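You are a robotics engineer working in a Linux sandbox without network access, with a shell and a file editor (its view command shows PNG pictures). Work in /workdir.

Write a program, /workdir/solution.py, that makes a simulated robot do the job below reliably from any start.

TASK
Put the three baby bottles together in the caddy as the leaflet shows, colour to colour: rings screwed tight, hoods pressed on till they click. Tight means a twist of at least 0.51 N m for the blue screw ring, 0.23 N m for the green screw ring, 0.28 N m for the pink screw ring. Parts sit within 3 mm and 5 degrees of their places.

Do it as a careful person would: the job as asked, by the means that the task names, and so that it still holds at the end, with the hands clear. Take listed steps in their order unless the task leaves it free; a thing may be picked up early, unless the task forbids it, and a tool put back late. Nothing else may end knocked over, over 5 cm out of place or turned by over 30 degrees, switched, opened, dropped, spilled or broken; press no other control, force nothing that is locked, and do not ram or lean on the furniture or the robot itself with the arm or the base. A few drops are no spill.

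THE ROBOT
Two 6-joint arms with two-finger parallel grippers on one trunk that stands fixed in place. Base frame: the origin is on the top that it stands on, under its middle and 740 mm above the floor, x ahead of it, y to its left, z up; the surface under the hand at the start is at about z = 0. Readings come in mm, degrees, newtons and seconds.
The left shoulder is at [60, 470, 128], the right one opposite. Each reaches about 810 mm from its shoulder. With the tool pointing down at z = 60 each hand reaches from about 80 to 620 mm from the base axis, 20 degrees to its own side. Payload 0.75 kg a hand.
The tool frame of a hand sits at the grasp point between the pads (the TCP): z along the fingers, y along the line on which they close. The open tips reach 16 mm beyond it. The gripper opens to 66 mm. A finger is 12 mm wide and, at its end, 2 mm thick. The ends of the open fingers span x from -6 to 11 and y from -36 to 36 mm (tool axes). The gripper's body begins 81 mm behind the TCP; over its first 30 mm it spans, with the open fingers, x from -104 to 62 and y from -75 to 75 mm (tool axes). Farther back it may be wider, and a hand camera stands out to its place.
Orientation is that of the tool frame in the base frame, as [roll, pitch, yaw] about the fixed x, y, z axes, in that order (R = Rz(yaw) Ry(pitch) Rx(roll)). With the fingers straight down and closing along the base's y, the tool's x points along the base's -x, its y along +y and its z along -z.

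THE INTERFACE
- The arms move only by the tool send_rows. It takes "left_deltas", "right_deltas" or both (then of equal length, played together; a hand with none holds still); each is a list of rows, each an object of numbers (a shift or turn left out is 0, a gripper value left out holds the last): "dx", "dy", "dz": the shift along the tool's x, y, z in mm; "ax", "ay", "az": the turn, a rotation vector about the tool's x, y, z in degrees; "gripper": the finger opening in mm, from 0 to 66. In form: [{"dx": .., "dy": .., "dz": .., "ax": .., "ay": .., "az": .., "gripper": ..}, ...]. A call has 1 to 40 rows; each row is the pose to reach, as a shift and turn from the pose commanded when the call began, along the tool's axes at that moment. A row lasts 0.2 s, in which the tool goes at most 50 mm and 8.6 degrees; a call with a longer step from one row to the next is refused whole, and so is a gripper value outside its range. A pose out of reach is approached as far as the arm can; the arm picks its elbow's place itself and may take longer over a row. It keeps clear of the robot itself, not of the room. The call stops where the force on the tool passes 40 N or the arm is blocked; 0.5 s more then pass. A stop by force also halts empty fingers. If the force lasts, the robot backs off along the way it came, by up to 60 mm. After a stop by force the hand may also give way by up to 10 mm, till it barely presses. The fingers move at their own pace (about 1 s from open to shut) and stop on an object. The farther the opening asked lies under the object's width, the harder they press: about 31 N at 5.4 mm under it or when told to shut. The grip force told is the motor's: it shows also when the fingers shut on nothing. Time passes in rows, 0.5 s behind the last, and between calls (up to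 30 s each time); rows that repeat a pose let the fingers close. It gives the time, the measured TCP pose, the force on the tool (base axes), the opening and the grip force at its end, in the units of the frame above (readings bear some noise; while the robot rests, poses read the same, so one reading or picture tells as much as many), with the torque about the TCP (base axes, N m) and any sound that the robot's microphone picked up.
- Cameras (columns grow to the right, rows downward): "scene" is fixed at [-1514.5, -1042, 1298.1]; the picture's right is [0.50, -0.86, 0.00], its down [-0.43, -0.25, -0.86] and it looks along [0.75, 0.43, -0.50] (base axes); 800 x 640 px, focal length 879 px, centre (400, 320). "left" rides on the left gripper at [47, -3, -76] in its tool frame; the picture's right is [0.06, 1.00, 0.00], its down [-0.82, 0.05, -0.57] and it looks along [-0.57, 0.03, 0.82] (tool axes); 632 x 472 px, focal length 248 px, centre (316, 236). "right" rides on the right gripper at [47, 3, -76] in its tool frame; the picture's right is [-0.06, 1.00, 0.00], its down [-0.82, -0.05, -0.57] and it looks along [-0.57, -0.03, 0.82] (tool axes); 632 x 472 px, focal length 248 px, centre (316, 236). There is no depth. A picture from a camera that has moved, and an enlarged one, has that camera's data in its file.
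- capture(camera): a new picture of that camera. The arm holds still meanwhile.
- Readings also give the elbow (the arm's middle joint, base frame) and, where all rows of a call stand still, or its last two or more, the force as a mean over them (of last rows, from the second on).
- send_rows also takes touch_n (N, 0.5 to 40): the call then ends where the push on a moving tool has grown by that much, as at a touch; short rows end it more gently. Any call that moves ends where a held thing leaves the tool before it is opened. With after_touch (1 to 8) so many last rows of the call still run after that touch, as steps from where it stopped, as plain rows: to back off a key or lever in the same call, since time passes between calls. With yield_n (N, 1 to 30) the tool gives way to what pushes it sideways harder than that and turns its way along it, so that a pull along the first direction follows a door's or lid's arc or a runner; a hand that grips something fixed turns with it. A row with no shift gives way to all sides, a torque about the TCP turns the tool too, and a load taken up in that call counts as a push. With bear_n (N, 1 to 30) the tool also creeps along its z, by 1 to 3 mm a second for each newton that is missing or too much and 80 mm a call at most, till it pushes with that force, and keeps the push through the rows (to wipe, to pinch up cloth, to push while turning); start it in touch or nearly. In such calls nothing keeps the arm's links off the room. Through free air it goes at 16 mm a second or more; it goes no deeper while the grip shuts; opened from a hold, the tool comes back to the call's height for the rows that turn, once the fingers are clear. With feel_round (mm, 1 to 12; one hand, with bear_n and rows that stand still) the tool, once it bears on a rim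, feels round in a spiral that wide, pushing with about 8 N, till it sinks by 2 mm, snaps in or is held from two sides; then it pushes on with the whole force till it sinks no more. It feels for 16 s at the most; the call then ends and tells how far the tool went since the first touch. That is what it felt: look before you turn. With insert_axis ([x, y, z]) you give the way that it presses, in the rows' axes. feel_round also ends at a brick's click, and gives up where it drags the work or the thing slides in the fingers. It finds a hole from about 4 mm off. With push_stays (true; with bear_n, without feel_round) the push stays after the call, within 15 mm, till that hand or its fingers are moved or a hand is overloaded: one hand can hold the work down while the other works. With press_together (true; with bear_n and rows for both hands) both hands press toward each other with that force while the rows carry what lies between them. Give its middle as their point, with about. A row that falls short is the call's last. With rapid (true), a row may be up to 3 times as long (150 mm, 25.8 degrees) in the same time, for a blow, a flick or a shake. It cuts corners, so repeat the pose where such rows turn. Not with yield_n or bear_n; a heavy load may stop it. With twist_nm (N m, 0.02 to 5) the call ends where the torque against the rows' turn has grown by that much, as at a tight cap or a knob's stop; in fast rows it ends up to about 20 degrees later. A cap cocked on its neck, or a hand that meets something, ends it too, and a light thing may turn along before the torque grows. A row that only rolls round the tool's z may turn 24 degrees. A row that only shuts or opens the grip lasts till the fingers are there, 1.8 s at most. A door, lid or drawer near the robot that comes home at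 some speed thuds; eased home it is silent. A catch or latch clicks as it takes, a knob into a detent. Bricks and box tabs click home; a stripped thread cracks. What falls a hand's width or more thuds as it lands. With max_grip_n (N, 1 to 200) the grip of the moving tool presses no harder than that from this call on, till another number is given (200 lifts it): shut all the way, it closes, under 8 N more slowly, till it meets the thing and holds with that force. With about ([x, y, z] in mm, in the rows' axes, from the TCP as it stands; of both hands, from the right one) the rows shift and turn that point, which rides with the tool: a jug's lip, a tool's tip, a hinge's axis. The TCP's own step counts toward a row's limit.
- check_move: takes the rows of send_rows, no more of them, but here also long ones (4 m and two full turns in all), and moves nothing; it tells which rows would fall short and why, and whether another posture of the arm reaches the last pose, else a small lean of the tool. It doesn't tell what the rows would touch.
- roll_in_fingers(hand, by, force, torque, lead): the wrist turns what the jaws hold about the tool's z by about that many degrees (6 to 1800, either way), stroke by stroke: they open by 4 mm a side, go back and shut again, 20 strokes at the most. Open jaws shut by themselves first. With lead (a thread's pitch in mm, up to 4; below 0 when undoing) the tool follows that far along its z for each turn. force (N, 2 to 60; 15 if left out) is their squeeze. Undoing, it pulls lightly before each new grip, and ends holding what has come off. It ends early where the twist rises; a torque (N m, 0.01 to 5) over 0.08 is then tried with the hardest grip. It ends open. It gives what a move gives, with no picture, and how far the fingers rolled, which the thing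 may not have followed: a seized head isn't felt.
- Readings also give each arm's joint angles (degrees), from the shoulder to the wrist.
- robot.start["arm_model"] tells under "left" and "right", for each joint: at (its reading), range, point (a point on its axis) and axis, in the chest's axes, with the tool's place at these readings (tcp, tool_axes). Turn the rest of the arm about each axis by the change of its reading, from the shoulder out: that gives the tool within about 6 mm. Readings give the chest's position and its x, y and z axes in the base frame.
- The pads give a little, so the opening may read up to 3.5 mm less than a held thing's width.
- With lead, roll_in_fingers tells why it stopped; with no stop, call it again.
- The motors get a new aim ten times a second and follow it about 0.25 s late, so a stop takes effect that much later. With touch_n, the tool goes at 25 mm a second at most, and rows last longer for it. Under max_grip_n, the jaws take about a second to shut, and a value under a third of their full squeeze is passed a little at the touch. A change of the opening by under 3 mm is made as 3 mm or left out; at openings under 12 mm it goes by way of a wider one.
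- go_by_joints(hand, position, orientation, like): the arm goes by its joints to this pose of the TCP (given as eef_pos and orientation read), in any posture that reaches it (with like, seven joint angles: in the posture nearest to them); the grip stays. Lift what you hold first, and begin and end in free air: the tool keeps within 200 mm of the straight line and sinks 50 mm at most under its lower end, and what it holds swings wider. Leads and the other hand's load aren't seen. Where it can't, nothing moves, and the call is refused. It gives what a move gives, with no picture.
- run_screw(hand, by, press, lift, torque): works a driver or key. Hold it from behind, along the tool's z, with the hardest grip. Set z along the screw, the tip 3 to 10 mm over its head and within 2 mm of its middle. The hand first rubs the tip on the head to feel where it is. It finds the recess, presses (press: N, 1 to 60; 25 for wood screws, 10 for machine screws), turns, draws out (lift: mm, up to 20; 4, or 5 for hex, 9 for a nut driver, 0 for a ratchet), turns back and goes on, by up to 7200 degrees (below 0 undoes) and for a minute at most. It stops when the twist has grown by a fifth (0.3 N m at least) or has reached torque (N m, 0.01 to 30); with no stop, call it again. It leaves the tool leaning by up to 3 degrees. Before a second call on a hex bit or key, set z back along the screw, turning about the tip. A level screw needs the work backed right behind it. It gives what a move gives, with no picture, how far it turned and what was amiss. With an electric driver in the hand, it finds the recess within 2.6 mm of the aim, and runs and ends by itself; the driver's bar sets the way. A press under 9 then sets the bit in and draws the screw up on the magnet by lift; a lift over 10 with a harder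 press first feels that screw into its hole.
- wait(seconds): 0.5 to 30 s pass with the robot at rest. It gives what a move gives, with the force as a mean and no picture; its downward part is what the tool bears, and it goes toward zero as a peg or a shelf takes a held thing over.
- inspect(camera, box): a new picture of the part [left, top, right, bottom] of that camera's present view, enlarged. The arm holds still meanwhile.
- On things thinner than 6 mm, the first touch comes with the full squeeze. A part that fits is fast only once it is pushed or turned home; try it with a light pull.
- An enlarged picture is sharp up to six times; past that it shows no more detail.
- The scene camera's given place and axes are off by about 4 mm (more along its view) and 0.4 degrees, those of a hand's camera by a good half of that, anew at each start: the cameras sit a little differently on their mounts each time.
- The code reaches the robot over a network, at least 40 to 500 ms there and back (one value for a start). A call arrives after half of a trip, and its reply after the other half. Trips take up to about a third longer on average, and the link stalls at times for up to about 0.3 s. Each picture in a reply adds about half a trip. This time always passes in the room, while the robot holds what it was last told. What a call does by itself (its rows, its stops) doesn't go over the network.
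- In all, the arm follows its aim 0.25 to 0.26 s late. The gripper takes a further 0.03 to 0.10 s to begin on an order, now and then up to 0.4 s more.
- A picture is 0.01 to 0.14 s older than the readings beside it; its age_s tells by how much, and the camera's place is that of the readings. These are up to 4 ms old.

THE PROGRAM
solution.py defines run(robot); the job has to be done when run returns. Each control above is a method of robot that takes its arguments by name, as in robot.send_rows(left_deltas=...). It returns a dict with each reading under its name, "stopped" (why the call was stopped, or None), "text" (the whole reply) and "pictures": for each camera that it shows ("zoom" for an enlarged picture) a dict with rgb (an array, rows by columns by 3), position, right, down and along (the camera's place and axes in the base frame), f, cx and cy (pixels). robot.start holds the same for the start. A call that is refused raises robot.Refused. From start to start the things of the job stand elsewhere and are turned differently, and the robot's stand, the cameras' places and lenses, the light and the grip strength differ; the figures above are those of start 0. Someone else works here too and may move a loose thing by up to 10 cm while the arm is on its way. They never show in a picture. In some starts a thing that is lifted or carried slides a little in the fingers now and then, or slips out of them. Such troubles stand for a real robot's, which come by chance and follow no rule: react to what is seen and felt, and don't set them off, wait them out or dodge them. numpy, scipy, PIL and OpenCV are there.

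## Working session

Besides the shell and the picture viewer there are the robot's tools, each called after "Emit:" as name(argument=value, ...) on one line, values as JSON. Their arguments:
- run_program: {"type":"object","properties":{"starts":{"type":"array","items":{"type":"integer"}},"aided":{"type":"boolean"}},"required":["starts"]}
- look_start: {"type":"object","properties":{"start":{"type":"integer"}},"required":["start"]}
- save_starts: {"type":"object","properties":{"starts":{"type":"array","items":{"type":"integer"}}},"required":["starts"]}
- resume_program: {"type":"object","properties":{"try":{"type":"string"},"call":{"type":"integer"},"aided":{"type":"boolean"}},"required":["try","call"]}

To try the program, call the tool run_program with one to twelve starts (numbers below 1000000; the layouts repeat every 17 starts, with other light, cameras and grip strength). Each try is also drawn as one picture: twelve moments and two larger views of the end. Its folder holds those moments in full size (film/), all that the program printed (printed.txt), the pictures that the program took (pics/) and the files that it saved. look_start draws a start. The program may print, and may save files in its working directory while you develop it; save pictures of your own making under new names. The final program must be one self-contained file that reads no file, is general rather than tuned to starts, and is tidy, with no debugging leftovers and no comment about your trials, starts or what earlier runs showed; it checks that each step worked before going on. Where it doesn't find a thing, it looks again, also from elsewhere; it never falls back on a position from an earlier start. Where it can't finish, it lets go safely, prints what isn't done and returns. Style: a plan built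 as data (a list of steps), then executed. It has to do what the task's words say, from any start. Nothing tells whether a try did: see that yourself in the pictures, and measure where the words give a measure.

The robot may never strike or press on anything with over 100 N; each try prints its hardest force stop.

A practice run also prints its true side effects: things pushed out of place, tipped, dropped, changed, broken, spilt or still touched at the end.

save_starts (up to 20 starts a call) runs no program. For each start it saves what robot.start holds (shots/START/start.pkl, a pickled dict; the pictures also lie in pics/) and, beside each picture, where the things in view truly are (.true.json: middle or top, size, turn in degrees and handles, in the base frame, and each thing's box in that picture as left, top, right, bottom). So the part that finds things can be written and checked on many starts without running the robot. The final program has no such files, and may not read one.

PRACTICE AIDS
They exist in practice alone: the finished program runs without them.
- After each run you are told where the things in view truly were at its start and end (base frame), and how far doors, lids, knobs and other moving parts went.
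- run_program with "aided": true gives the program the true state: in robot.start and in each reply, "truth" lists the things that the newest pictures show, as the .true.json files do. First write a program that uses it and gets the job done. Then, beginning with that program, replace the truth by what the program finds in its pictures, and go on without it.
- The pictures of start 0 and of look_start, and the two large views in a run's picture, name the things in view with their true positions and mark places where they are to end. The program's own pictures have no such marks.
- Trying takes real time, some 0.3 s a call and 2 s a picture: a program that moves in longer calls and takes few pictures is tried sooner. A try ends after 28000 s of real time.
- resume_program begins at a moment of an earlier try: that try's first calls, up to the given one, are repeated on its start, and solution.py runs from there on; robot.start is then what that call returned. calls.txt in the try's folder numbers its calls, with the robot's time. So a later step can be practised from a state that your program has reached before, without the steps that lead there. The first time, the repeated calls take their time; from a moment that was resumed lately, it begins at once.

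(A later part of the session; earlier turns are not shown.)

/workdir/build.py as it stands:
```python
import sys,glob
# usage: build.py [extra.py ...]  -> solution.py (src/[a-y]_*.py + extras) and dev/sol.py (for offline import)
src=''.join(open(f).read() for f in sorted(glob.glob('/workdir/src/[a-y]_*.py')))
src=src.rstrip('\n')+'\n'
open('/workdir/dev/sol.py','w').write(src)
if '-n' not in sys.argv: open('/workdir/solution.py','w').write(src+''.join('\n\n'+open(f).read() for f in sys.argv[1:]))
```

```bash
cd /workdir; sed -n 330,640p src/f_job.py; cat dev/spy.py dev/h1.py dev/x2.py res.py
```

```text
            for view in VIEWS:
                with suppress(Trouble):
                    self.go(arm, view_posture(arm, view))
                    self.look(arm)
                if not thing.lost:
                    return
        print(f"the {thing} is nowhere to be seen")
        thing.lost = False

    def find_lost(self):
        for thing in self.room.standing():
            if thing.lost:
                self.search(thing)

    def locate(self, picture, things):
        """Set the place of a part or a stack by a picture."""
        fit = picture.fit(things, self.room.standing(*things) + picture.held, give=(6, 6, 0.5), sway=(0.2, 0.2, 5))
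        if not fit.good:
            things[0].lost = True
            self.notice_caddy(picture)
            raise Trouble(f"the {things[0]} is not where it was")
        self.shift(things, fit.thing)

    @staticmethod
    def shift(things, found):
        """Slide things over the table until the first is where it was found."""
        shift = (found.base - things[0].base) * [1, 1, 0]
        for thing in things:
            thing.base, thing.lost = thing.base + shift, False
        if things[0].tilt > 20:
            things[0].axis = found.axis

    def see_load(self, arm, picture):
        """Measure how the part sits in the fingers: as it was gripped, slid down, or swung round."""
        def fit(slid, swung, mm):
            guess = arm.in_hand.moved(0, spin(1, swung), PINCH).moved(*picture.tool).moved(-slid * UP)
            found = picture.fit([guess], give=(mm, 0.4, mm), sway=(0.7, 1.5 * mm, 0.7), frame=picture.tool[1])
            found.worth = found.support - 0.06 * (slid > 0) - 0.01 * slid - 0.25 * (mm > 1)
            return found

        arm.in_hand.dent = np.array([0, max(1 - arm.gap / HANDLING[arm.load.kind].soft, 0), 0])
        fits = [fit(slid, 0, 0.7) for slid in (0, 2.5, 5, 7.5, 10)]
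        if max(found.support for found in fits) < 0.6:
            fits += [fit(0, swung, 4) for swung in (0, -12, 12, -25, 25, -45, 45)]
        best = max(fits, key=lambda found: found.worth + found.good)
        if not best.good:
            raise Trouble(f"the {arm.load} is not seen in the fingers")
        arm.in_hand, picture.held = in_tool(best.thing, *picture.tool), [best.thing]

    def check_top(self, stack):
        """By slanting pictures: whether the top part of a stack sits in its place."""
        top, point, eyes = stack[-1], stack[1].at(100 if len(stack) > 2 else 60), []
        for _ in range(3):
            self.go(*self.planner.viewpoint(self.busy, point, 185, (20, 30), eyes))
            picture = self.look(self.busy)
            eyes.append(picture.eye)
            self.locate(picture, stack)
            fit = picture.fit([top], self.room.standing(top), give=(1, 1, 4), sway=(3, 3, 0))
            off = fit.thing.middle - top.middle
            if (fit.support > (0.7 if top.kind == "teat" else 0.45) and fit.thing.tilt < 6
                    and norm(off[:2]) < 3 and -5 < off[2] < 3):
                return True
        return False

    # -- picking and placing

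    def seat(self, thing, stack):
        return Thing(thing.kind, thing.colour, [*stack[-1].base[:2], PLATE_TOP + HANDLING[thing.kind].seat])

    def pick(self, arm, thing, lean):
        yaw = self.planner.best_yaw(arm, self.planner.pick_ease(arm, thing, lean), grasp(thing, YAWS, lean))
        self.go(arm, arm.solve(*backed(*grasp(thing, yaw, lean), BACK)))
        for distance, leeway in ((35, 15), (8, 5)):
            before = thing.moved(0)
            self.locate(self.look(arm), [thing])
            if norm(thing.base - before.base) > leeway or angle_between(thing.axis, before.axis) > 20:
                raise Trouble(f"the {thing} has moved")
            p, R = grasp(thing, yaw, lean)
            arm.line(*backed(p, R, (p - arm.pose()[0]) @ R[:, 2] - 8))
            arm.line(*backed(p, R, distance))
        arm.settle(p, R, 1.2, 1.5)
        pose = arm.pose()
        arm.grip(0, HANDLING[thing.kind].squeeze)
        self.check_hold(arm, thing)
        arm.load, arm.lean, held = thing, lean, in_tool(thing, *pose)
        arm.in_hand = held.moved([0, -held.at(HANDLING[thing.kind].pinch)[1], 0])
        arm.line(p + 35 * UP, R, 10)

    def check_hold(self, arm, thing):
        low, high = HANDLING[thing.kind].gaps
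        if not low < arm.gap < high:
            raise Trouble(f"the {thing} is not in the fingers")

    def poses_at(self, arm, goal, under, yaw=None):
        """The yaw with which to put the load down, and the tool's poses at its goal and over it."""
        if yaw is None:
            ease = self.planner.place_ease(arm, arm.load, goal, under, arm.lean, arm.in_hand)
            yaw = self.planner.best_yaw(arm, ease, place_poses(goal, under, arm.in_hand, YAWS, arm.lean)[1])
        return yaw, *place_poses(goal, under, arm.in_hand, yaw, arm.lean)

    def place(self, arm, stack):
        """Put the load on top of a stack."""
        thing, handling = arm.load, HANDLING[arm.load.kind]
        for _ in range(4):
            before, axis = self.seat(thing, stack), arm.in_hand.axis
            yaw, _, over = self.poses_at(arm, before, stack)
            self.go(arm, self.planner.peeking(arm, before, stack, *over))
            self.check_hold(arm, thing)
            picture = self.look(arm)
            self.see_load(arm, picture)
            self.locate(picture, stack)
            goal = self.seat(thing, stack)
            if norm(goal.base - before.base) > 10 or angle_between(axis, arm.in_hand.axis) > 10:
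                continue
            _, (p, R), over = self.poses_at(arm, goal, stack, yaw)
            arm.line(*over)
            arm.settle(over[0] - 12 * UP, R, 2, 4)
            arm.settle(p + (handling.entry + 7) * UP, R, 0.8, 3)
            if self.set_down(arm, p + handling.drop * UP, R, [1.5, 2.5, 3.5]):
                if thing.kind == "teat":    # its plug is too short for the height to tell that it is in
                    self.rub(arm, p, R, 3)
                return self.let_go(arm, goal)
            arm.line(*over)
        raise Trouble(f"the {thing} does not go into its place")

    def lay_down(self, arm, stand):
        """Put the load on the table, to be picked up anew."""
        thing = arm.load
        yaw, _, over = self.poses_at(arm, stand, [])
        self.go(arm, arm.solve(*over))
        with suppress(Trouble):
            self.see_load(arm, self.look(arm))
        _, down, over = self.poses_at(arm, stand, [], yaw)
        arm.line(*over)
        self.set_down(arm, *down, [])
        self.let_go(arm, stand)
        thing.lost = True

    def set_down(self, arm, p, R, radii):
        """Lower the load; where it catches on a rim, rub it round at these radii until it slips in."""
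        for _ in range(20):
            high = arm.pose()[0][2] - p[2]
            step = min(high + 3, 9)
            arm.bear(arm.straight(p + (high - step) * UP, R, 4))
            now = arm.pose()[0][2] - p[2]
            if now < 0 or now < 2.5 and step < 9:
                return True
            if high - now < 0.4 * step:
                if not radii:
                    break
                self.rub(arm, p + now * UP, R, radii.pop(0))
        return False

    @staticmethod
    def rub(arm, p, R, radius):
        circle = radius * heading(np.arange(0, 361, 30))
        arm.bear(arm.solve(p + np.vstack([circle, 0 * UP]), R), -6 * UP)

    def let_go(self, arm, place):
        arm.grip(OPEN)
        arm.load.put(place)
        arm.load = arm.in_hand = None
        arm.line(*backed(*arm.pose(), 45))

    def put(self, kind, colour):
        """Add a part to the stack of its colour."""
        stack = self.stacks[colour]
        if stack[-1].kind != kind:
            self.fetch(kind, stack)
        self.find_lost()
        if not self.check_top(stack):
            stack.pop().lost = True
            raise Trouble(f"the {kind} does not sit in its place")

    def fetch(self, kind, stack):
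        """Take a part to the top of a stack, by way of other places on the table if need be."""
        for _ in range(5):
            self.find_lost()
            thing = min((t for t in self.loose() if t.kind == kind and t.colour in (stack[0].colour, "cream")),
                        key=lambda t: norm(t.base - stack[0].base))
            goal, grasps = self.seat(thing, stack), self.planner.grasps(thing)
            carry = self.planner.carry(thing, grasps, goal, stack) if thing.tilt < 60 else None
            if carry:
                break
            stand, (arm, lean) = self.planner.relay(thing, grasps, goal, stack)
            self.pick(arm, thing, lean)
            self.lay_down(arm, stand)
        else:
            raise Trouble(f"the {thing} cannot be brought to stand")
        arm, lean = carry
        self.pick(arm, thing, lean)
        self.place(arm, stack)
        stack.append(thing)

    def recover(self):
        """After trouble: get the hand clear and empty."""
        arm = self.busy
        if arm.load:
            try:
                arm.grip(0, HANDLING[arm.load.kind].squeeze)
                self.check_hold(arm, arm.load)
            except Trouble:
                arm.load.put(arm.in_hand.moved(*arm.pose()))
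                arm.load.lost = True
                arm.load = arm.in_hand = None
        if not arm.load:
            arm.relax()
            arm.grip(OPEN)
        p, R = arm.pose()
        if p[2] < 200:
            with suppress(Trouble):
                arm.line(*((p + 45 * UP, R) if arm.load else backed(p, R, 50)))
        if arm.load:
            for spot in self.planner.free_spots(arm.load, p):
                for tilt in RESTS[arm.load.kind]:
                    stand = resting(arm.load.kind, arm.load.colour, spot, tilt)
                    if self.planner.place_ease(arm, arm.load, stand, [], arm.lean, arm.in_hand).max() > CRAMPED:
                        return self.lay_down(arm, stand)
            raise Trouble(f"there is no place to put the {arm.load} down")

    # -- screwing a ring tight

    def take_ring(self, ring, how, yaw):
        how.arm.settle(*ring_grasp(ring, yaw, how.lean), 1.5, 1.5)
        how.arm.grip(0)
        self.check_hold(how.arm, ring)
        how.arm.relax()

    def run_down(self, ring, how):
        """Turn the ring down its thread, pressing so that the bottle doesn't turn along."""
        arm, floor = how.arm, PLATE_TOP + HANDLING["ring"].seat - THREAD_DEPTH
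        left = 360 * (ring.base[2] - floor) / THREAD_LEAD + 130
        while left > 0:
            self.take_ring(ring, how, how.first)
            by = min(left, how.first - how.last)
            path = arm.solve(*wrenched(arm.pose(), ring, UP, 0, sweep(0, by)))
            arm.bear([path[0], *path], -18 * UP)
            arm.relax()
            arm.grip(OPEN - 4)
            left -= by
            ring.base[2] = max(floor, ring.base[2] - by * THREAD_LEAD / 360)
            arm.follow(arm.solve(*ring_grasp(ring, sweep(how.first - by, how.first if left else how.yaw), how.lean)))

    def wrench(self, ring, how, harder):
        """Tilt the bottle until it jams in its cup, and twist the ring; tell whether it got tight."""
        arm, doubt = how.arm, 0.1 + 0.002 * abs(how.lean)     # the joints' friction shows in the torque
        wanted = max(1.3 - 0.1 * self.planner.setbacks, 1) * TIGHT_NM[ring.colour] + doubt
        self.take_ring(ring, how, how.yaw)
        start, twist, torque = arm.pose(), 0.0, 0.0
        held = lambda tilt, twist: arm.solve(*wrenched(start, ring, how.way, tilt, twist))
        turned = lambda: arm.pose()[1] @ start[1].T
        with suppress(Trouble):
            arm.bear([arm.q] * 2, -15 * UP)
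            while torque < wanted and twist < 19:
                arm.bear([held(jamming_tilt(ring), twist)] * 2, (5 + harder) * how.way - (20 + 2 * harder) * UP)
                before, torque = torque, max(torque, arm.torque @ turned() @ UP)
                if twist and torque < before + 0.07 and norm(arm.force) < 31:     # the bottle slips
                    harder = min(harder + 1, 5)
                twist += np.clip((wanted - torque) / 0.07, 2, 4)
        twist = -turn_of(turned())[2]
        arm.bear([held(5, twist), held(0, twist), held(0, twist)], -12 * UP)
        arm.relax()
        arm.grip(OPEN - 4)
        return torque >= wanted

    def tighten(self, kind, colour):
        self.find_lost()
        stack = self.stacks[colour]
        ring, middle = stack[-1], self.stacks["green"][0].base
        row = unit(self.stacks["pink"][0].base - middle)
        inward = [way for way in (row, -row) if way @ (ring.base - middle) < CUP_PITCH / 2]
        how = self.planner.screwing(stack, inward)
        arm, before = how.arm, lambda distance: backed(*ring_grasp(ring, how.first, how.lean), distance)
        self.go(arm, arm.solve(*before(BACK)))
        self.locate(self.look(arm), stack)
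        arm.line(*before(BACK - 10))
        arm.line(*before(8))
        self.run_down(ring, how)
        proofs = 1 if abs(how.lean) <= 10 else 2    # a leaning hand feels the twist less surely
        for stroke in range(proofs + 2):
            if proofs:
                proofs -= self.wrench(ring, how, stroke)
        arm.line(*backed(*arm.pose(), 45))
        if not self.check_top(stack) or proofs:
            raise Trouble(f"the {ring} is not tight")

    # -- pressing a hood on

    def press(self, kind, colour):
        """Press on the top of a stack with shut fingers, harder and harder, until it clicks."""
        self.find_lost()
        stack = self.stacks[colour]
        arm, yaw, lean = self.planner.pressing(stack)
        hood, above = stack[-1], lambda height: poking(stack[-1], yaw, lean, height)
        self.go(arm, arm.solve(*above(40)))
        self.locate(self.look(arm), stack)
        arm.grip(0, 10)
        arm.settle(*above(10), 1.5, 3)
        for force in range(10, 47, 6):
            try:
                arm.bear([arm.solve(*above(0))] * 2, -force * UP)
            finally:
                hood.clicked |= "snap" in arm.heard
            if hood.clicked:
                break
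        arm.line(*above(30))
        arm.grip(OPEN)
        if not (self.check_top(stack) and hood.clicked):
            raise Trouble(f"the {hood} has not clicked on")
import pickle
np.set_printoptions(precision=2,suppress=True,linewidth=170)
class Spy:
    def __init__(s,r):
        s._r=r; s.start=dict(r.start); s.Refused=r.Refused; s.log=[]; s.truth=r.start.get('truth'); s.n=0; s.pics=[]
    def __getattr__(s,name):
        def f(**k):
            r=getattr(s._r,name)(**k); s.n+=1; s.truth=r.get('truth',s.truth); s.last=r
            pics={c:{a:b for a,b in p.items() if a!='rgb'} for c,p in r.get('pictures',{}).items()}
            s.log.append(dict(n=s.n,name=name,args=k,pics=pics,reply={a:b for a,b in r.items() if a!='pictures'}))
            return r
        return f
    def save(s): pickle.dump(s.log,open('log.pkl','wb'))
    def find(s,name,near=(0,0)):
        return min([t for t in s.truth if all(w in t['name'] for w in name.split())],key=lambda t:norm(np.array(t['centre'][:2])-near[:2]))
import base64,copy,time,traceback,sys
STATE=None
def tname(t): return {'bottle':f'{t.colour} baby bottle','teat':'teat','ring':f'{t.colour} screw ring','hood':f'{t.colour} hood','cup':'caddy'}[t.kind]
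def brief(t): return f"{t['centre']} yaw {t['yaw']} tilt {t['tilt']}"
def trace(g,job):
    def tr(t):
        try: return brief(g.find(tname(t),t.base))
        except Exception: return '?'
    def wrap(cls,name,show):
        f=getattr(cls,name)
        def w(s,*a,**k):
            r=f(s,*a,**k); x=show(s,r,*a,**k)
            if x: print(f'  [{g.n}]',x)
            return r
        setattr(cls,name,w)
    def shot(s,r,things,*a,**k):
        who=sys._getframe(2).f_code.co_name
        if who=='fit': who='see_load'
        if not job.stacks or who not in('see_load','look','locate','check_top') or who=='look' and r.support>=.45: return
        T=lambda t:(t.kind,t.colour,t.base,t.axis,t.dent); a=list(a); others=a[0] if a else ()
        FITS.append(dict(n=g.n,who=who,hand=s.arm.name,q=s.q,gap=s.gap,things=[T(t) for t in things],others=[T(t) for t in others],a=a[1:],k=k,got=[T(t) for t in r.things],sup=r.support,truth=g.truth))
        if who=='see_load' and k['give'][0]>1: return
        return f'fit {things[-1].kind} {who} sup {r.support:.2f} seen {r.seen:.2f} d {(r.thing.middle-things[0].middle).round(1)} -> {r.things[-1].middle.round(1)} tilt {r.thing.tilt:.1f} | {tr(r.things[-1])}'
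    wrap(Picture,'fit',shot)
    wrap(Job,'see_load',lambda s,r,arm,p:f'load {p.held[0].middle.round(1)} tilt {p.held[0].tilt:.1f} gap {arm.gap}')
    wrap(Job,'notice',lambda s,r,p,t,o:f'notice {t} {not t.lost} {t.middle.round(1)} axis {t.axis.round(2)} | {tr(t)}')
    wrap(Job,'pick',lambda s,r,arm,t,lean:f'picked {t} {arm.name} lean {lean} gap {arm.gap} | {tr(t)}')
    wrap(Job,'let_go',lambda s,r,arm,goal:f'placed {goal} at {goal.middle.round(1)} | {tr(goal)}')
    wrap(Job,'look_around',lambda s,r:f'survey {[a.offset.round(1) for a in s.arms]}')
    wrap(Planner,'relay',lambda s,r,t,*a:f'relay {t} tilt {t.tilt:.0f} to {r[0].middle.round()} tilt {r[0].tilt:.0f} by {r[1][0].name} {r[1][1]}')
    wrap(Planner,'screwing',lambda s,r,st,w:f'screwing {r[0].name} lean {r[1]} {r[2]}..{r[3]} wedge {r[4]} {r[5]}')
    wrap(Planner,'pressing',lambda s,r,st:f'pressing {r[0].name} yaw {r[1]} lean {r[2]}')
    def bear(s,r,path,push=0*UP,**k):
        who=sys._getframe(2).f_code.co_name
        if who in WHO:
            t=min((st[1] for st in job.stacks.values()),key=lambda t:norm(t.base-s.pose()[0]))
            try: a,b,c=g.find(t.colour+' ring'),g.find(t.colour+' baby'),g.find('caddy')
            except Exception: return f'{who} push {push.round()} T {s.torque} F {s.force}'
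            return f"{who} push {push.round()} T {s.torque} Tz {-s.torque@s.pose()[1][:,2]:.2f} F {s.force} {norm(s.force):.0f} ringz {a['centre'][2]} rel {(a['yaw']-b['yaw'])%360:.0f} byaw {b['yaw']} tilt {b['tilt']} cad {c['centre'][:2]} {c['yaw']} {s.heard}"
        if who=='set_down': return f'down {len(path)} at {(s.pose()[0]+s.pose()[1]@s.in_hand.base).round(1)} F {s.force} | {tr(s.in_hand.moved(*s.pose()))}'
        if who=='press': return f'press {push[2]} F {s.force} at {s.pose()[0].round(1)} {s.heard}'
    wrap(Arm,'bear',bear)
    wrap(Arm,'read',lambda s,r,reply:(reply.get('heard') or reply.get('stopped')) and f"HEARD {reply.get('heard')} STOP {reply.get('stopped')}")
def flat(job):
    T=job.room.things; ix=lambda t:T.index(t)
    return dict(things=[(t.kind,t.colour,t.base,t.axis) for t in T],lost=[t.lost for t in T],stacks={c:[ix(t) for t in s] for c,s in job.stacks.items()},leaflet=job.room.leaflet,busy=job.arms.index(job.busy),
        arms=[{k:v for k,v in a.__dict__.items() if k not in('robot','load','in_hand')} for a in job.arms])
def unflat(job,S):
    T=job.room.things=[Thing(*t) for t in S['things']]; job.stacks={c:[T[i] for i in s] for c,s in S['stacks'].items()}; job.room.leaflet=S['leaflet']; job.room.floor=0
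    for t,l in zip(T,S.get('lost',[])): t.lost=l
    job.busy=job.arms[S.get('busy',0)]
    for a,d in zip(job.arms,S['arms']): a.__dict__.update(d)
def run(robot):
  g=Spy(robot); t0=time.time(); states={}; notes=[]; k=0
  try:
    if STATE:
        first,g.n,S=pickle.loads(base64.b64decode(STATE))
        Arm.__init__=lambda s,r,n:s.__dict__.update(robot=r,load=None,in_hand=None)
    else: first=0
    job=Job(g); trace(g,job)
    if STATE: unflat(job,S)
    for k,(action,*args) in list(enumerate(PLAN))[first:LAST]:
        print(f'== {k} {action} {args} n={g.n} real {time.time()-t0:.0f}')
        for attempt in range(TRIES):
            job.planner.setbacks=attempt
            if job.stacks and not any(a.load for a in job.arms): states[k+attempt/10]=(g.n,0,copy.deepcopy(flat(job))); pickle.dump(states,open('states.pkl','wb'))
            try: getattr(job,action)(*args); break
            except (Trouble,g.Refused) as e:
                print('TROUBLE',g.n,e); notes.append(f'{k}@{g.n} {str(e)[4:60]}')
                if attempt==TRIES-1 or STOP and STOP in str(e): raise
            for _ in range(3):
                try: job.recover(); break
                except (Trouble,g.Refused) as e: print('TROUBLE in recover',g.n,e); notes.append(f'rec@{g.n} {str(e)[4:60]}')
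    for a in job.arms: job.park(a)
    k='DONE'
  except Exception as e: print('TROUBLE',e); traceback.print_exc(file=sys.stdout)
  finally:
    g.save(); pickle.dump(FITS,open('fits.pkl','wb')); print('.'*PAD); print('RESULT',k,'calls',g.n,'real',round(time.time()-t0),notes)
LAST=99
STOP=None
TRIES=4
PAD=3000
FITS=[]
WHO=('wrench',)
def fetch_x(self, kind, stack):
    g=self.robot
    for force,errs in SET:
      for e in errs:
        if not self.arms[0].load:
            HANDLING['teat']=HANDLING['teat']._replace(squeeze=force,gaps=(3,24))
            thing = min((t for t in self.loose() if t.kind == kind),key=lambda t: norm(t.base - stack[0].base))
            arm=self.arms[0]; self.pick(arm, thing, LEAN)
            before=self.seat(thing,stack); yaw,_,over=self.poses_at(arm,before,stack)
            self.go(arm, self.planner.peeking(arm, before, stack, *over))
            picture=self.look(arm); self.see_load(arm,picture); self.locate(picture,stack)
            goal=self.seat(thing,stack); _,(p,R),over=self.poses_at(arm,goal,stack,yaw)
            arm.line(*over); arm.settle(over[0]-12*UP,R,2,4)
        arm.grip(0,force)
        fw=unit(np.cross(R[:,1],UP)); fw*=np.sign(-fw@R[:,0]); M=np.array([fw,np.cross(UP,fw),UP])
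        def state(s):
            t,b=g.find('teat',goal.base),g.find(stack[0].colour+' baby'); d=np.array(t['centre'])-b['centre']
            print('   ',s,'off',(M@d).round(1),'tilt',t['tilt'],'btilt',b['tilt'],'F',arm.force,'gap',arm.gap); return d,t['tilt']
        print('SET',force,e)
        arm.settle(p+10*UP,R,0.8,3); d,_=state('over')
        p=p-(d-e*fw+(p-arm.pose()[0]))*[1,1,0]
        arm.settle(p+10*UP,R,0.8,3); state('aimed')
        self.set_down(arm,p,R,[1.5,2.5,3.5]); state('down')
        self.rub(arm,p,R,3); _,tilt=state('rubbed')
        arm.line(p+10*UP,R); _,tilt=state('up')
        if tilt>12: raise SystemExit
    raise SystemExit
Job.fetch=fetch_x
SET=[(200,[0,-3,3,-4,4,-5,5,-6]),(20,[-3,3,-4,4,-5])]
LEAN=20
PAD=0
WHO=()
import sys,pickle,base64,os
# res.py run step [last] [extra]
run,k=sys.argv[1],float(sys.argv[2]); last=int(sys.argv[3]) if len(sys.argv)>3 else 99
n,_,S=pickle.load(open(f'/workdir/runs/{run}/states.pkl','rb'))[k]
k=int(k)+(int(run[:3])<42)
open('/tmp/state.py','w').write(f'STATE={base64.b64encode(pickle.dumps((k,n,S)))!r}\nLAST={last}\n')
os.system('cd /workdir; python3 build.py dev/spy.py dev/h1.py /tmp/state.py '+' '.join(sys.argv[4:])); print('resume at call',n)
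```

```bash
cd /workdir; ls runs | tail -20; cat runs/052_*/printed.txt | cut -c1-200 | head -80; cat dev/t31.py
```

```text
046_start125
046_start127
046_start131
046_start132
047_start131
048_start127
049_start127
050_start136
050_start137
050_start138
050_start140
050_start142
050_start148
051_start141
051_start143
051_start145
051_start146
051_start147
051_start159
052_start136
== 4 put ['teat', 'blue'] n=139 real 0
  [146] fit teat locate sup 0.86 seen 1.00 d [-0.7  0.  -0.1] -> [105.5 310.3  19.4] tilt 0.0 | [111.0, 308.0, 20.0] yaw -172.0 tilt 0
  [149] fit teat locate sup 0.81 seen 1.00 d [-0.3 -0.2 -0.1] -> [105.1 310.1  19.4] tilt 0.0 | [111.0, 308.0, 20.0] yaw -172.0 tilt 0
  [155] picked teat left lean 20 gap 15.2 | [110.0, 306.0, 55.0] yaw -176.0 tilt 1
  [158] fit teat see_load sup 0.82 seen 0.67 d [ 0.3 -0.2 -0.1] -> [192.2 173.8 183.3] tilt 0.9 | [198.0, 173.0, 183.0] yaw -156.0 tilt 0
  [158] fit teat see_load sup 0.77 seen 0.69 d [-0.8  0.3  1.4] -> [191.1 174.3 182.3] tilt 1.4 | [198.0, 173.0, 183.0] yaw -156.0 tilt 0
  [158] fit teat see_load sup 0.68 seen 0.68 d [-1.5  0.9  1.4] -> [190.4 174.9 179.8] tilt 0.4 | [198.0, 173.0, 183.0] yaw -156.0 tilt 0
  [158] fit teat see_load sup 0.49 seen 0.80 d [ 1.3 -0.9 -0.9] -> [193.2 173.1 174.9] tilt 1.0 | [198.0, 173.0, 183.0] yaw -156.0 tilt 0
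  [158] fit teat see_load sup 0.53 seen 0.82 d [ 0.6 -0.8 -0.5] -> [192.5 173.2 172.9] tilt 0.5 | [198.0, 173.0, 183.0] yaw -156.0 tilt 0
  [158] load [192.2 173.8 183.3] tilt 0.9 gap 15.2
  [158] fit bottle locate sup 0.76 seen 0.86 d [-0.2 -0.7  0.1] -> [180.2 148.5  62.9] tilt 0.3 | [185.0, 148.0, 63.0] yaw 9.0 tilt 0
SET 200 0
    over off [-1.6  1.5 79. ] tilt 1 btilt 0 F [ 2.3 -3.7  0.5] gap 15.2
    aimed off [ 0.  0. 80.] tilt 0 btilt 0 F [ 5.7 -9.  -1.3] gap 15.2
  [167] down 3 at [179.  148.9 114.9] F [ 0.  -1.3  5.2] | [184.0, 147.0, 135.0] yaw -156.0 tilt 1
  [168] down 2 at [179.4 148.  112.7] F [ 4.2 -6.1 16.2] | [185.0, 146.0, 132.0] yaw -156.0 tilt 1
    down off [-0.7  1.9 69. ] tilt 1 btilt 0 F [ 4.2 -6.1 16.2] gap 15.2
    rubbed off [ 1.5  1.6 70. ] tilt 1 btilt 0 F [ 6.7 -8.5  3.6] gap 15.2
    up off [ 0.  0. 81.] tilt 1 btilt 0 F [-0.2 -0.1 -7. ] gap 15.2
SET 200 -3
    over off [ 0.  0. 81.] tilt 1 btilt 0 F [ 0.3 -0.8 -5.9] gap 15.2
    aimed off [-2.2  0.3 80. ] tilt 1 btilt 0 F [-6.1  9.2 -3.1] gap 15.2
  [173] down 3 at [183.1 149.3 115.9] F [ 0.6 -1.4 10.4] | [188.0, 147.0, 135.0] yaw -155.0 tilt 1
  [174] down 2 at [181.9 148.8 112.2] F [ 2.4 -2.7 12.4] | [186.0, 147.0, 133.0] yaw -154.0 tilt 12
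    down off [ 0.  0. 70.] tilt 12 btilt 1 F [ 2.4 -2.7 12.4] gap 15.2
    rubbed off [ 0.  0. 67.] tilt 15 btilt 2 F [ 6.9 -9.6  4.4] gap 15.2
    up off [-1.3  0.6 79. ] tilt 15 btilt 0 F [ 0.6  0.1 -7.1] gap 15.2

RESULT 4 calls 176 real 132 []
import pickle,sys,glob,re,numpy as np
sys.path.insert(0,'/workdir/dev'); from sol import *
np.set_printoptions(precision=1,suppress=True,floatmode='fixed',sign=' ')
arr=lambda s:np.array(s.replace(',',' ').split(),float)
rows=[]
for d in sorted(sum((glob.glob(f'/workdir/runs/{p}*') for p in sys.argv[1:]),[])):
    L={e['n']:e for e in pickle.load(open(d+'/log.pkl','rb'))}; s=open(d+'/printed.txt').read()
    for m in re.finditer(r"\[(\d+)\] fit teat locate[^\n]*-> \[([^\]]*)\] tilt \S+ \| \[([^\]]*)\][^\n]*\n  \[(\d+)\] picked teat (\w+) lean (\S+) gap (\S+) \| \[([^\]]*)\] yaw \S+ tilt (\d+)(.*?)placed teat at [^\n]*tilt (\d+)",s,re.S):
        if '\n' in m.group(2) or int(m.group(9))>10: continue
        seg=m.group(10); h=m.group(5)
        ld=re.findall(r"\] load \[([^\]]*)\]",seg); tl=re.findall(r"see_load.*\| \[([^\]]*)\]",seg); b=re.findall(r"\[(\d+)\] fit bottle locate sup (\S+) seen (\S+).*-> \[([^\]]*)\] tilt \S+ \| \[([^\]]*)\]",seg); dn=re.findall(r"\[(\d+)\] down",seg)
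        if not b or not dn: continue
        fr=lambda n:(lambda R:(lambda f:np.array([f,np.cross(UP,f),UP]))(unit(np.cross(UP,R[:,1]))*np.sign(np.cross(UP,R[:,1])@-R[:,0])))(Rotation.from_euler('xyz',L[n]['reply'][h+'_orientation'],degrees=True).as_matrix())
        n=int(dn[0])-1; M=fr(n); T=L[n]['reply']['truth']; bt=arr(b[-1][4])
        te=min((np.array(t['centre']) for t in T if 'teat' in t['name']),key=lambda c:norm(c-bt-80*UP))
        err=M@(te-bt); el=M@(arr(ld[-1])-arr(tl[-1])); eb=M@(arr(b[-1][3])-bt); ep=fr(int(m.group(4)))@(arr(m.group(2))-arr(m.group(3)))
        rows.append((int(m.group(6)),f"{d[-12:]} {n} {h[0]} lean {m.group(6):>3} err {err[:2]} rel {eb-el} load {el} bottle {eb} sup {b[-1][1]} {b[-1][2]} pick {ep[:2]} tilt {m.group(11)}"))
for r in sorted(rows): print(r[1])
```

```bash
cd /workdir; python3 dev/t31.py 050 051 2>&1 | tail -60
```

```text
050_start142 187 l lean -20 err [-0.2 -1.0] rel [-0.2 -0.8 -0.4] load [ 0.0  2.2  0.3] bottle [-0.2  1.4 -0.1] sup 0.86 0.88 pick [-2.3 -0.8] tilt 0
050_start148 197 l lean -20 err [ 0.6  0.8] rel [-0.8 -0.8  0.1] load [-1.4  1.0 -0.1] bottle [-2.2  0.2  0.0] sup 0.89 0.90 pick [ 1.0 -1.6] tilt 0
051_start159 179 l lean -20 err [ 0.0  0.0] rel [-0.4 -0.4  6.0] load [ 0.1  3.3 -6.0] bottle [-0.3  2.9  0.0] sup 0.72 0.91 pick [-3.1 -0.2] tilt 0
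050_start136 227 l lean  10 err [ 1.0  0.1] rel [-0.1  0.2 -0.1] load [-0.8 -5.2  0.0] bottle [-0.9 -5.0 -0.1] sup 0.79 1.00 pick [-3.7 -2.4] tilt 0
050_start137 153 r lean  10 err [-1.0  0.3] rel [-0.3  0.9  2.0] load [-2.3 -5.6 -2.1] bottle [-2.7 -4.6 -0.1] sup 0.86 0.91 pick [-5.1 -3.8] tilt 0
050_start138 170 l lean  10 err [-0.6 -0.8] rel [ 0.2 -0.8  0.6] load [-0.4 -3.6 -0.7] bottle [-0.2 -4.3 -0.1] sup 0.90 0.95 pick [ 0.2 -3.1] tilt 0
050_start138 194 l lean  10 err [ 0.0  0.0] rel [ 0.6 -0.5  0.4] load [-1.4 -3.6 -0.6] bottle [-0.7 -4.1 -0.2] sup 0.87 1.00 pick [-1.5 -3.0] tilt 0
050_start140 184 l lean  10 err [ 0.0 -1.0] rel [-0.7 -0.3  0.4] load [ 6.6  0.5 -0.3] bottle [ 5.9  0.2  0.1] sup 0.89 0.94 pick [ 6.2 -1.0] tilt 0
050_start140 209 l lean  10 err [ 0.0  0.0] rel [-1.1 -0.3  0.6] load [ 6.6 -0.8 -0.6] bottle [ 5.5 -1.1  0.0] sup 0.81 1.00 pick [ 4.8 -4.4] tilt 0
050_start142 214 l lean  10 err [-1.7  1.1] rel [-2.7 -0.4  1.9] load [ 2.5 -1.3 -1.9] bottle [-0.1 -1.7  0.0] sup 0.89 0.93 pick [-1.5 -3.6] tilt 0
050_start148 229 l lean  10 err [-2.2 -0.3] rel [-2.1  0.8  1.1] load [ 4.2 -1.2 -1.1] bottle [ 2.2 -0.4  0.0] sup 0.80 1.00 pick [ 1.2 -0.2] tilt 0
051_start141 159 l lean  10 err [-0.1  1.0] rel [ 0.1 -0.3 -0.2] load [-3.2 -7.8  0.1] bottle [-3.1 -8.1 -0.1] sup 0.87 0.91 pick [ 1.0 -5.7] tilt 0
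051_start141 183 l lean  10 err [-1.5  1.3] rel [-1.8 -0.5  1.1] load [ 3.9 -6.4 -1.2] bottle [ 2.1 -6.9 -0.1] sup 0.92 0.90 pick [  2.8 -11.2] tilt 0
051_start141 209 l lean  10 err [ 0.9 -0.4] rel [-1.4 -0.2  0.7] load [-4.5 -3.3 -0.6] bottle [-5.9 -3.5  0.1] sup 0.93 1.00 pick [ -4.0 -12.6] tilt 0
051_start143 155 r lean  10 err [-1.7  1.4] rel [-1.3 -0.2  1.3] load [ 1.2 -3.3 -1.2] bottle [-0.1 -3.5  0.1] sup 0.91 0.90 pick [ 0.4 -3.2] tilt 0
051_start143 180 r lean  10 err [ 0.5  1.3] rel [ 0.7 -0.4 -1.3] load [-0.5 -2.8  1.4] bottle [ 0.3 -3.3  0.1] sup 0.89 1.00 pick [ 2.3 -2.4] tilt 0
051_start145 154 l lean  10 err [-1.2  0.8] rel [-1.0  0.7  0.9] load [ 2.2 -6.0 -0.9] bottle [ 1.2 -5.3  0.0] sup 0.85 0.93 pick [ 4.0 -4.3] tilt 0
051_start146 150 r lean  10 err [-2.0  0.0] rel [-1.1  0.3  1.8] load [ 1.0 -1.0 -1.8] bottle [-0.1 -0.7  0.0] sup 0.90 0.94 pick [ 0.1 -0.7] tilt 0
051_start159 212 l lean  10 err [ 0.9 -0.4] rel [-0.6  0.5  1.1] load [-1.4  0.2 -1.0] bottle [-2.0  0.6  0.1] sup 0.86 0.85 pick [-2.9  3.6] tilt 0
050_start136 164 l lean  20 err [-3.6  2.2] rel [-2.9  0.3  1.7] load [ 7.2  0.2 -1.8] bottle [ 4.3  0.6 -0.1] sup 0.75 0.82 pick [ 6.1  1.5] tilt 35
050_start136 252 l lean  20 err [-2.2  0.4] rel [-2.7  0.1  0.7] load [ 4.6 -3.7 -1.0] bottle [ 1.9 -3.6 -0.3] sup 0.79 0.81 pick [-0.2 -3.5] tilt 0
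050_start140 160 l lean  20 err [-0.1 -1.0] rel [ 0.1 -0.7  0.0] load [ 6.4 -0.8  0.2] bottle [ 6.5 -1.6  0.2] sup 0.81 0.84 pick [ 6.2  0.1] tilt 0
050_start142 163 l lean  20 err [ 0.4  0.9] rel [-1.4  0.6  1.1] load [ 2.9 -0.9 -0.9] bottle [ 1.5 -0.3  0.2] sup 0.98 0.87 pick [ 2.3 -1.2] tilt 0
050_start148 170 l lean  20 err [-0.8 -1.2] rel [-1.0  0.8 -0.2] load [ 4.0 -2.5  0.3] bottle [ 3.0 -1.6  0.1] sup 0.88 0.83 pick [ 3.1 -0.6] tilt 0
051_start145 178 l lean  20 err [-1.2  0.8] rel [-1.7  1.0  0.8] load [ 3.4 -6.2 -0.7] bottle [ 1.7 -5.2  0.1] sup 0.80 0.83 pick [ 1.3 -4.8] tilt 0
051_start146 175 l lean  20 err [-1.0 -0.0] rel [ 0.0 -0.8  0.9] load [ 0.6 -0.1 -1.1] bottle [ 0.6 -0.9 -0.2] sup 0.78 0.88 pick [ 2.0  0.2] tilt 0
051_start146 202 l lean  20 err [-2.0  2.3] rel [-0.4  0.8  0.7] load [ 1.3  0.2 -0.9] bottle [ 0.8  1.0 -0.2] sup 0.93 0.76 pick [ 0.6 -0.9] tilt 0
051_start159 154 l lean  20 err [ 0.8  1.8] rel [-0.8  0.7  1.9] load [ 2.3 -1.8 -1.8] bottle [ 1.5 -1.1  0.1] sup 0.96 0.78 pick [ 2.2 -2.1] tilt 0
050_start137 253 l lean  30 err [-1.2 -0.8] rel [-2.0 -0.4  0.9] load [ 5.3  4.2 -0.8] bottle [ 3.3  3.8  0.1] sup 0.71 0.81 pick [ 5.5  5.7] tilt 0
050_start138 220 l lean  30 err [ 0.0  0.0] rel [ 0.0 -0.6 -0.2] load [ 0.9 -4.2  0.3] bottle [ 0.9 -4.8  0.1] sup 0.81 0.68 pick [-4.2 -0.5] tilt 0
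051_start145 203 l lean  30 err [-3.5 -0.9] rel [-3.6 -1.6  0.2] load [ 1.5 -4.5 -0.2] bottle [-2.1 -6.0  0.0] sup 0.82 0.74 pick [ 1.2 -5.1] tilt 42
050_start137 183 l lean  40 err [-4.1 -0.9] rel [-4.6  0.5 -0.1] load [ 8.8  2.6 -0.1] bottle [ 4.1  3.2 -0.2] sup 0.58 0.53 pick [ 5.1  5.6] tilt 45
051_start147 168 l lean  40 err [-5.2 -1.2] rel [-5.3 -0.0  0.0] load [ 3.8  0.3  0.5] bottle [-1.5  0.3  0.5] sup 0.86 0.88 pick [ 3.4 -0.9] tilt 73
051_start143 215 l lean  50 err [-2.4  3.5] rel [-1.8 -0.3  1.7] load [ 1.7  4.3 -2.6] bottle [-0.1  4.0 -0.9] sup 0.94 0.44 pick [-4.8  6.2] tilt 0
```

```bash
cd /workdir; cat dev/cache.py dev/t6.py dev/see.py; cat build.py
```

```text
import sys; sys.path.insert(0,'/workdir/dev')
from off import *
import os
def cases(run):
    fn=f'/tmp/cases_{run}.pkl'
    if os.path.exists(fn): return pickle.load(open(fn,'rb'))
    F=pickle.load(open(f'/workdir/runs/{run}/fits.pkl','rb')); st=pickle.load(open(f'/workdir/runs/{run}/states.pkl','rb'))
    L={l['n']:l for l in pickle.load(open(f'/workdir/runs/{run}/log.pkl','rb'))}
    caps=[m for m in L if L[m]['name']=='capture']; pics=run_pics(run)[-len(caps):]; out=[]
    for n in sorted({f['n'] for f in F}):
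        if n not in caps: continue
        h,file=pics[caps.index(n)]; k=max(k for k in st if st[k][0]<=n); fs=[f for f in F if f['n']==n]
        out.append(dict(run=run,n=n,file=file,arm=dict(st[k][2]['arms'][h=='right'],gap=fs[0]['gap']),fits=fs,step=k))
    pickle.dump(out,open(fn,'wb')); return out
def picture(c):
    a=Arm.__new__(Arm); a.__dict__.update(c['arm'],load=None,in_hand=None); p=Picture(a,loadpic(c['file'])); p.classify(); return p
def allcases(*pre): return [c for p in pre for f in sorted(glob.glob(f'/workdir/runs/{p}*/fits.pkl')) for c in cases(f.split('/')[3])]
TH=lambda ts:[Thing(*t) for t in ts]
def true_of(f,t):
    nm={'bottle':f'{t.colour} baby bottle','teat':'teat','ring':f'{t.colour} screw ring','hood':f'{t.colour} bottle hood'}[t.kind]
    c=[x for x in f['truth'] if all(w in x['name'] for w in nm.split())]
    return min(c,key=lambda x:norm(np.array(x['centre'])-t.middle)) if c else None
import sys,time; sys.path.insert(0,'/workdir/dev')
from off import *
for n in (map(int,sys.argv[1:]) if sys.argv[1:] else range(17)):
    room=world(n); job=Job(FR(n)); job.room=room; job.arms=room.arms; P=job.planner=Planner(room)
    job.stacks={t.colour:[t] for t in room.things if t.kind=='cup'}; out=[]; t0=time.time()
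    for action,kind,colour in PLAN[1:]:
        stack=job.stacks[colour]
        if action=="press":
            if stack[-1].kind!="hood": continue
            try: a,y,l=P.pressing(stack); out.append(f'p{a.name[0]}{l}')
            except Trouble: out.append('<PFAIL>')
            continue
        if action=="tighten":
            if stack[-1].kind!="ring": continue
            ring, middle = stack[-1], job.stacks["green"][0].base
            row = unit(job.stacks["pink"][0].base - middle)
            ways = [way for way in (row, -row) if way @ (ring.base - middle) < CUP_PITCH / 2]
            try:
                arm,lean,*stroke,yaw,way=P.screwing(stack,ways); t=wrenched(grasp(ring,yaw-10,lean),ring,way,jamming_tilt(ring),0)
                out.append(f'<{arm.name[0]}{lean} {stroke[0]-stroke[-1]:.0f} sk{np.degrees(np.arcsin(abs(heading(yaw-10)@way))):.0f} e{room.ease(arm,[t],gap=44,skip=stack):.0f} r{norm(t[0]-200*t[1][:,2]-arm.shoulder):.0f}>')
            except Trouble: out.append('<FAIL>')
            ring.base[2]-=6; continue
        thing=min([t for t in job.loose() if t.kind==kind and t.colour in(colour,'cream')],key=lambda t:norm(t.base-stack[0].base),default=None)
        if thing is None: out.append('-'); continue
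        goal=job.seat(thing,stack); s=''; G=P.grasps(thing)
        c=P.carry(thing,G,goal,stack)
        if not c:
            try:
                stand,(a,l)=P.relay(thing,G,goal,stack); s=f'[{a.name[0]}{l} {P.pick_ease(a,thing,l).max():.0f}]'; thing.put(stand); c=P.carry(thing,P.grasps(thing),goal,stack)
            except Trouble as e: s='FAIL'
        if c: a,l=c; s+=f'{a.name[0]}{l}:{P.pick_ease(a,thing,l).max():.0f}/{P.place_ease(a,thing,goal,stack,l).max():.0f}'
        out.append(s); thing.put(goal); stack.append(thing)
    print(n,round(time.time()-t0),job.stacks['green'][0].base[:2],' '.join(out),flush=True)
import sys; sys.path.insert(0,'/workdir/dev')
from off import *
# see.py who half run:n ...   overlay of the best fit of that kind
who,half=sys.argv[1],int(sys.argv[2]); ims=[]
for a in sys.argv[3:]:
    run,n=a.split(':'); job,p,F=shot(run,int(n)); F=[f for f in F if f['who']==who]
    print(a,[round(f['sup'],2) for f in F])
    for f in ([F[0]] if len(F)==1 else [F[0],max(F[1:],key=lambda f:f['sup'])]):
        T=[Thing(*t) for t in f['got']]; ims.append(zoom(p,T,T[-1].middle,half))
sheet(ims,min(len(ims),4),330)
import sys,glob
# usage: build.py [extra.py ...]  -> solution.py (src/[a-y]_*.py + extras) and dev/sol.py (for offline import)
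src=''.join(open(f).read() for f in sorted(glob.glob('/workdir/src/[a-y]_*.py')))
src=src.rstrip('\n')+'\n'
open('/workdir/dev/sol.py','w').write(src)
if '-n' not in sys.argv: open('/workdir/solution.py','w').write(src+''.join('\n\n'+open(f).read() for f in sys.argv[1:]))
```

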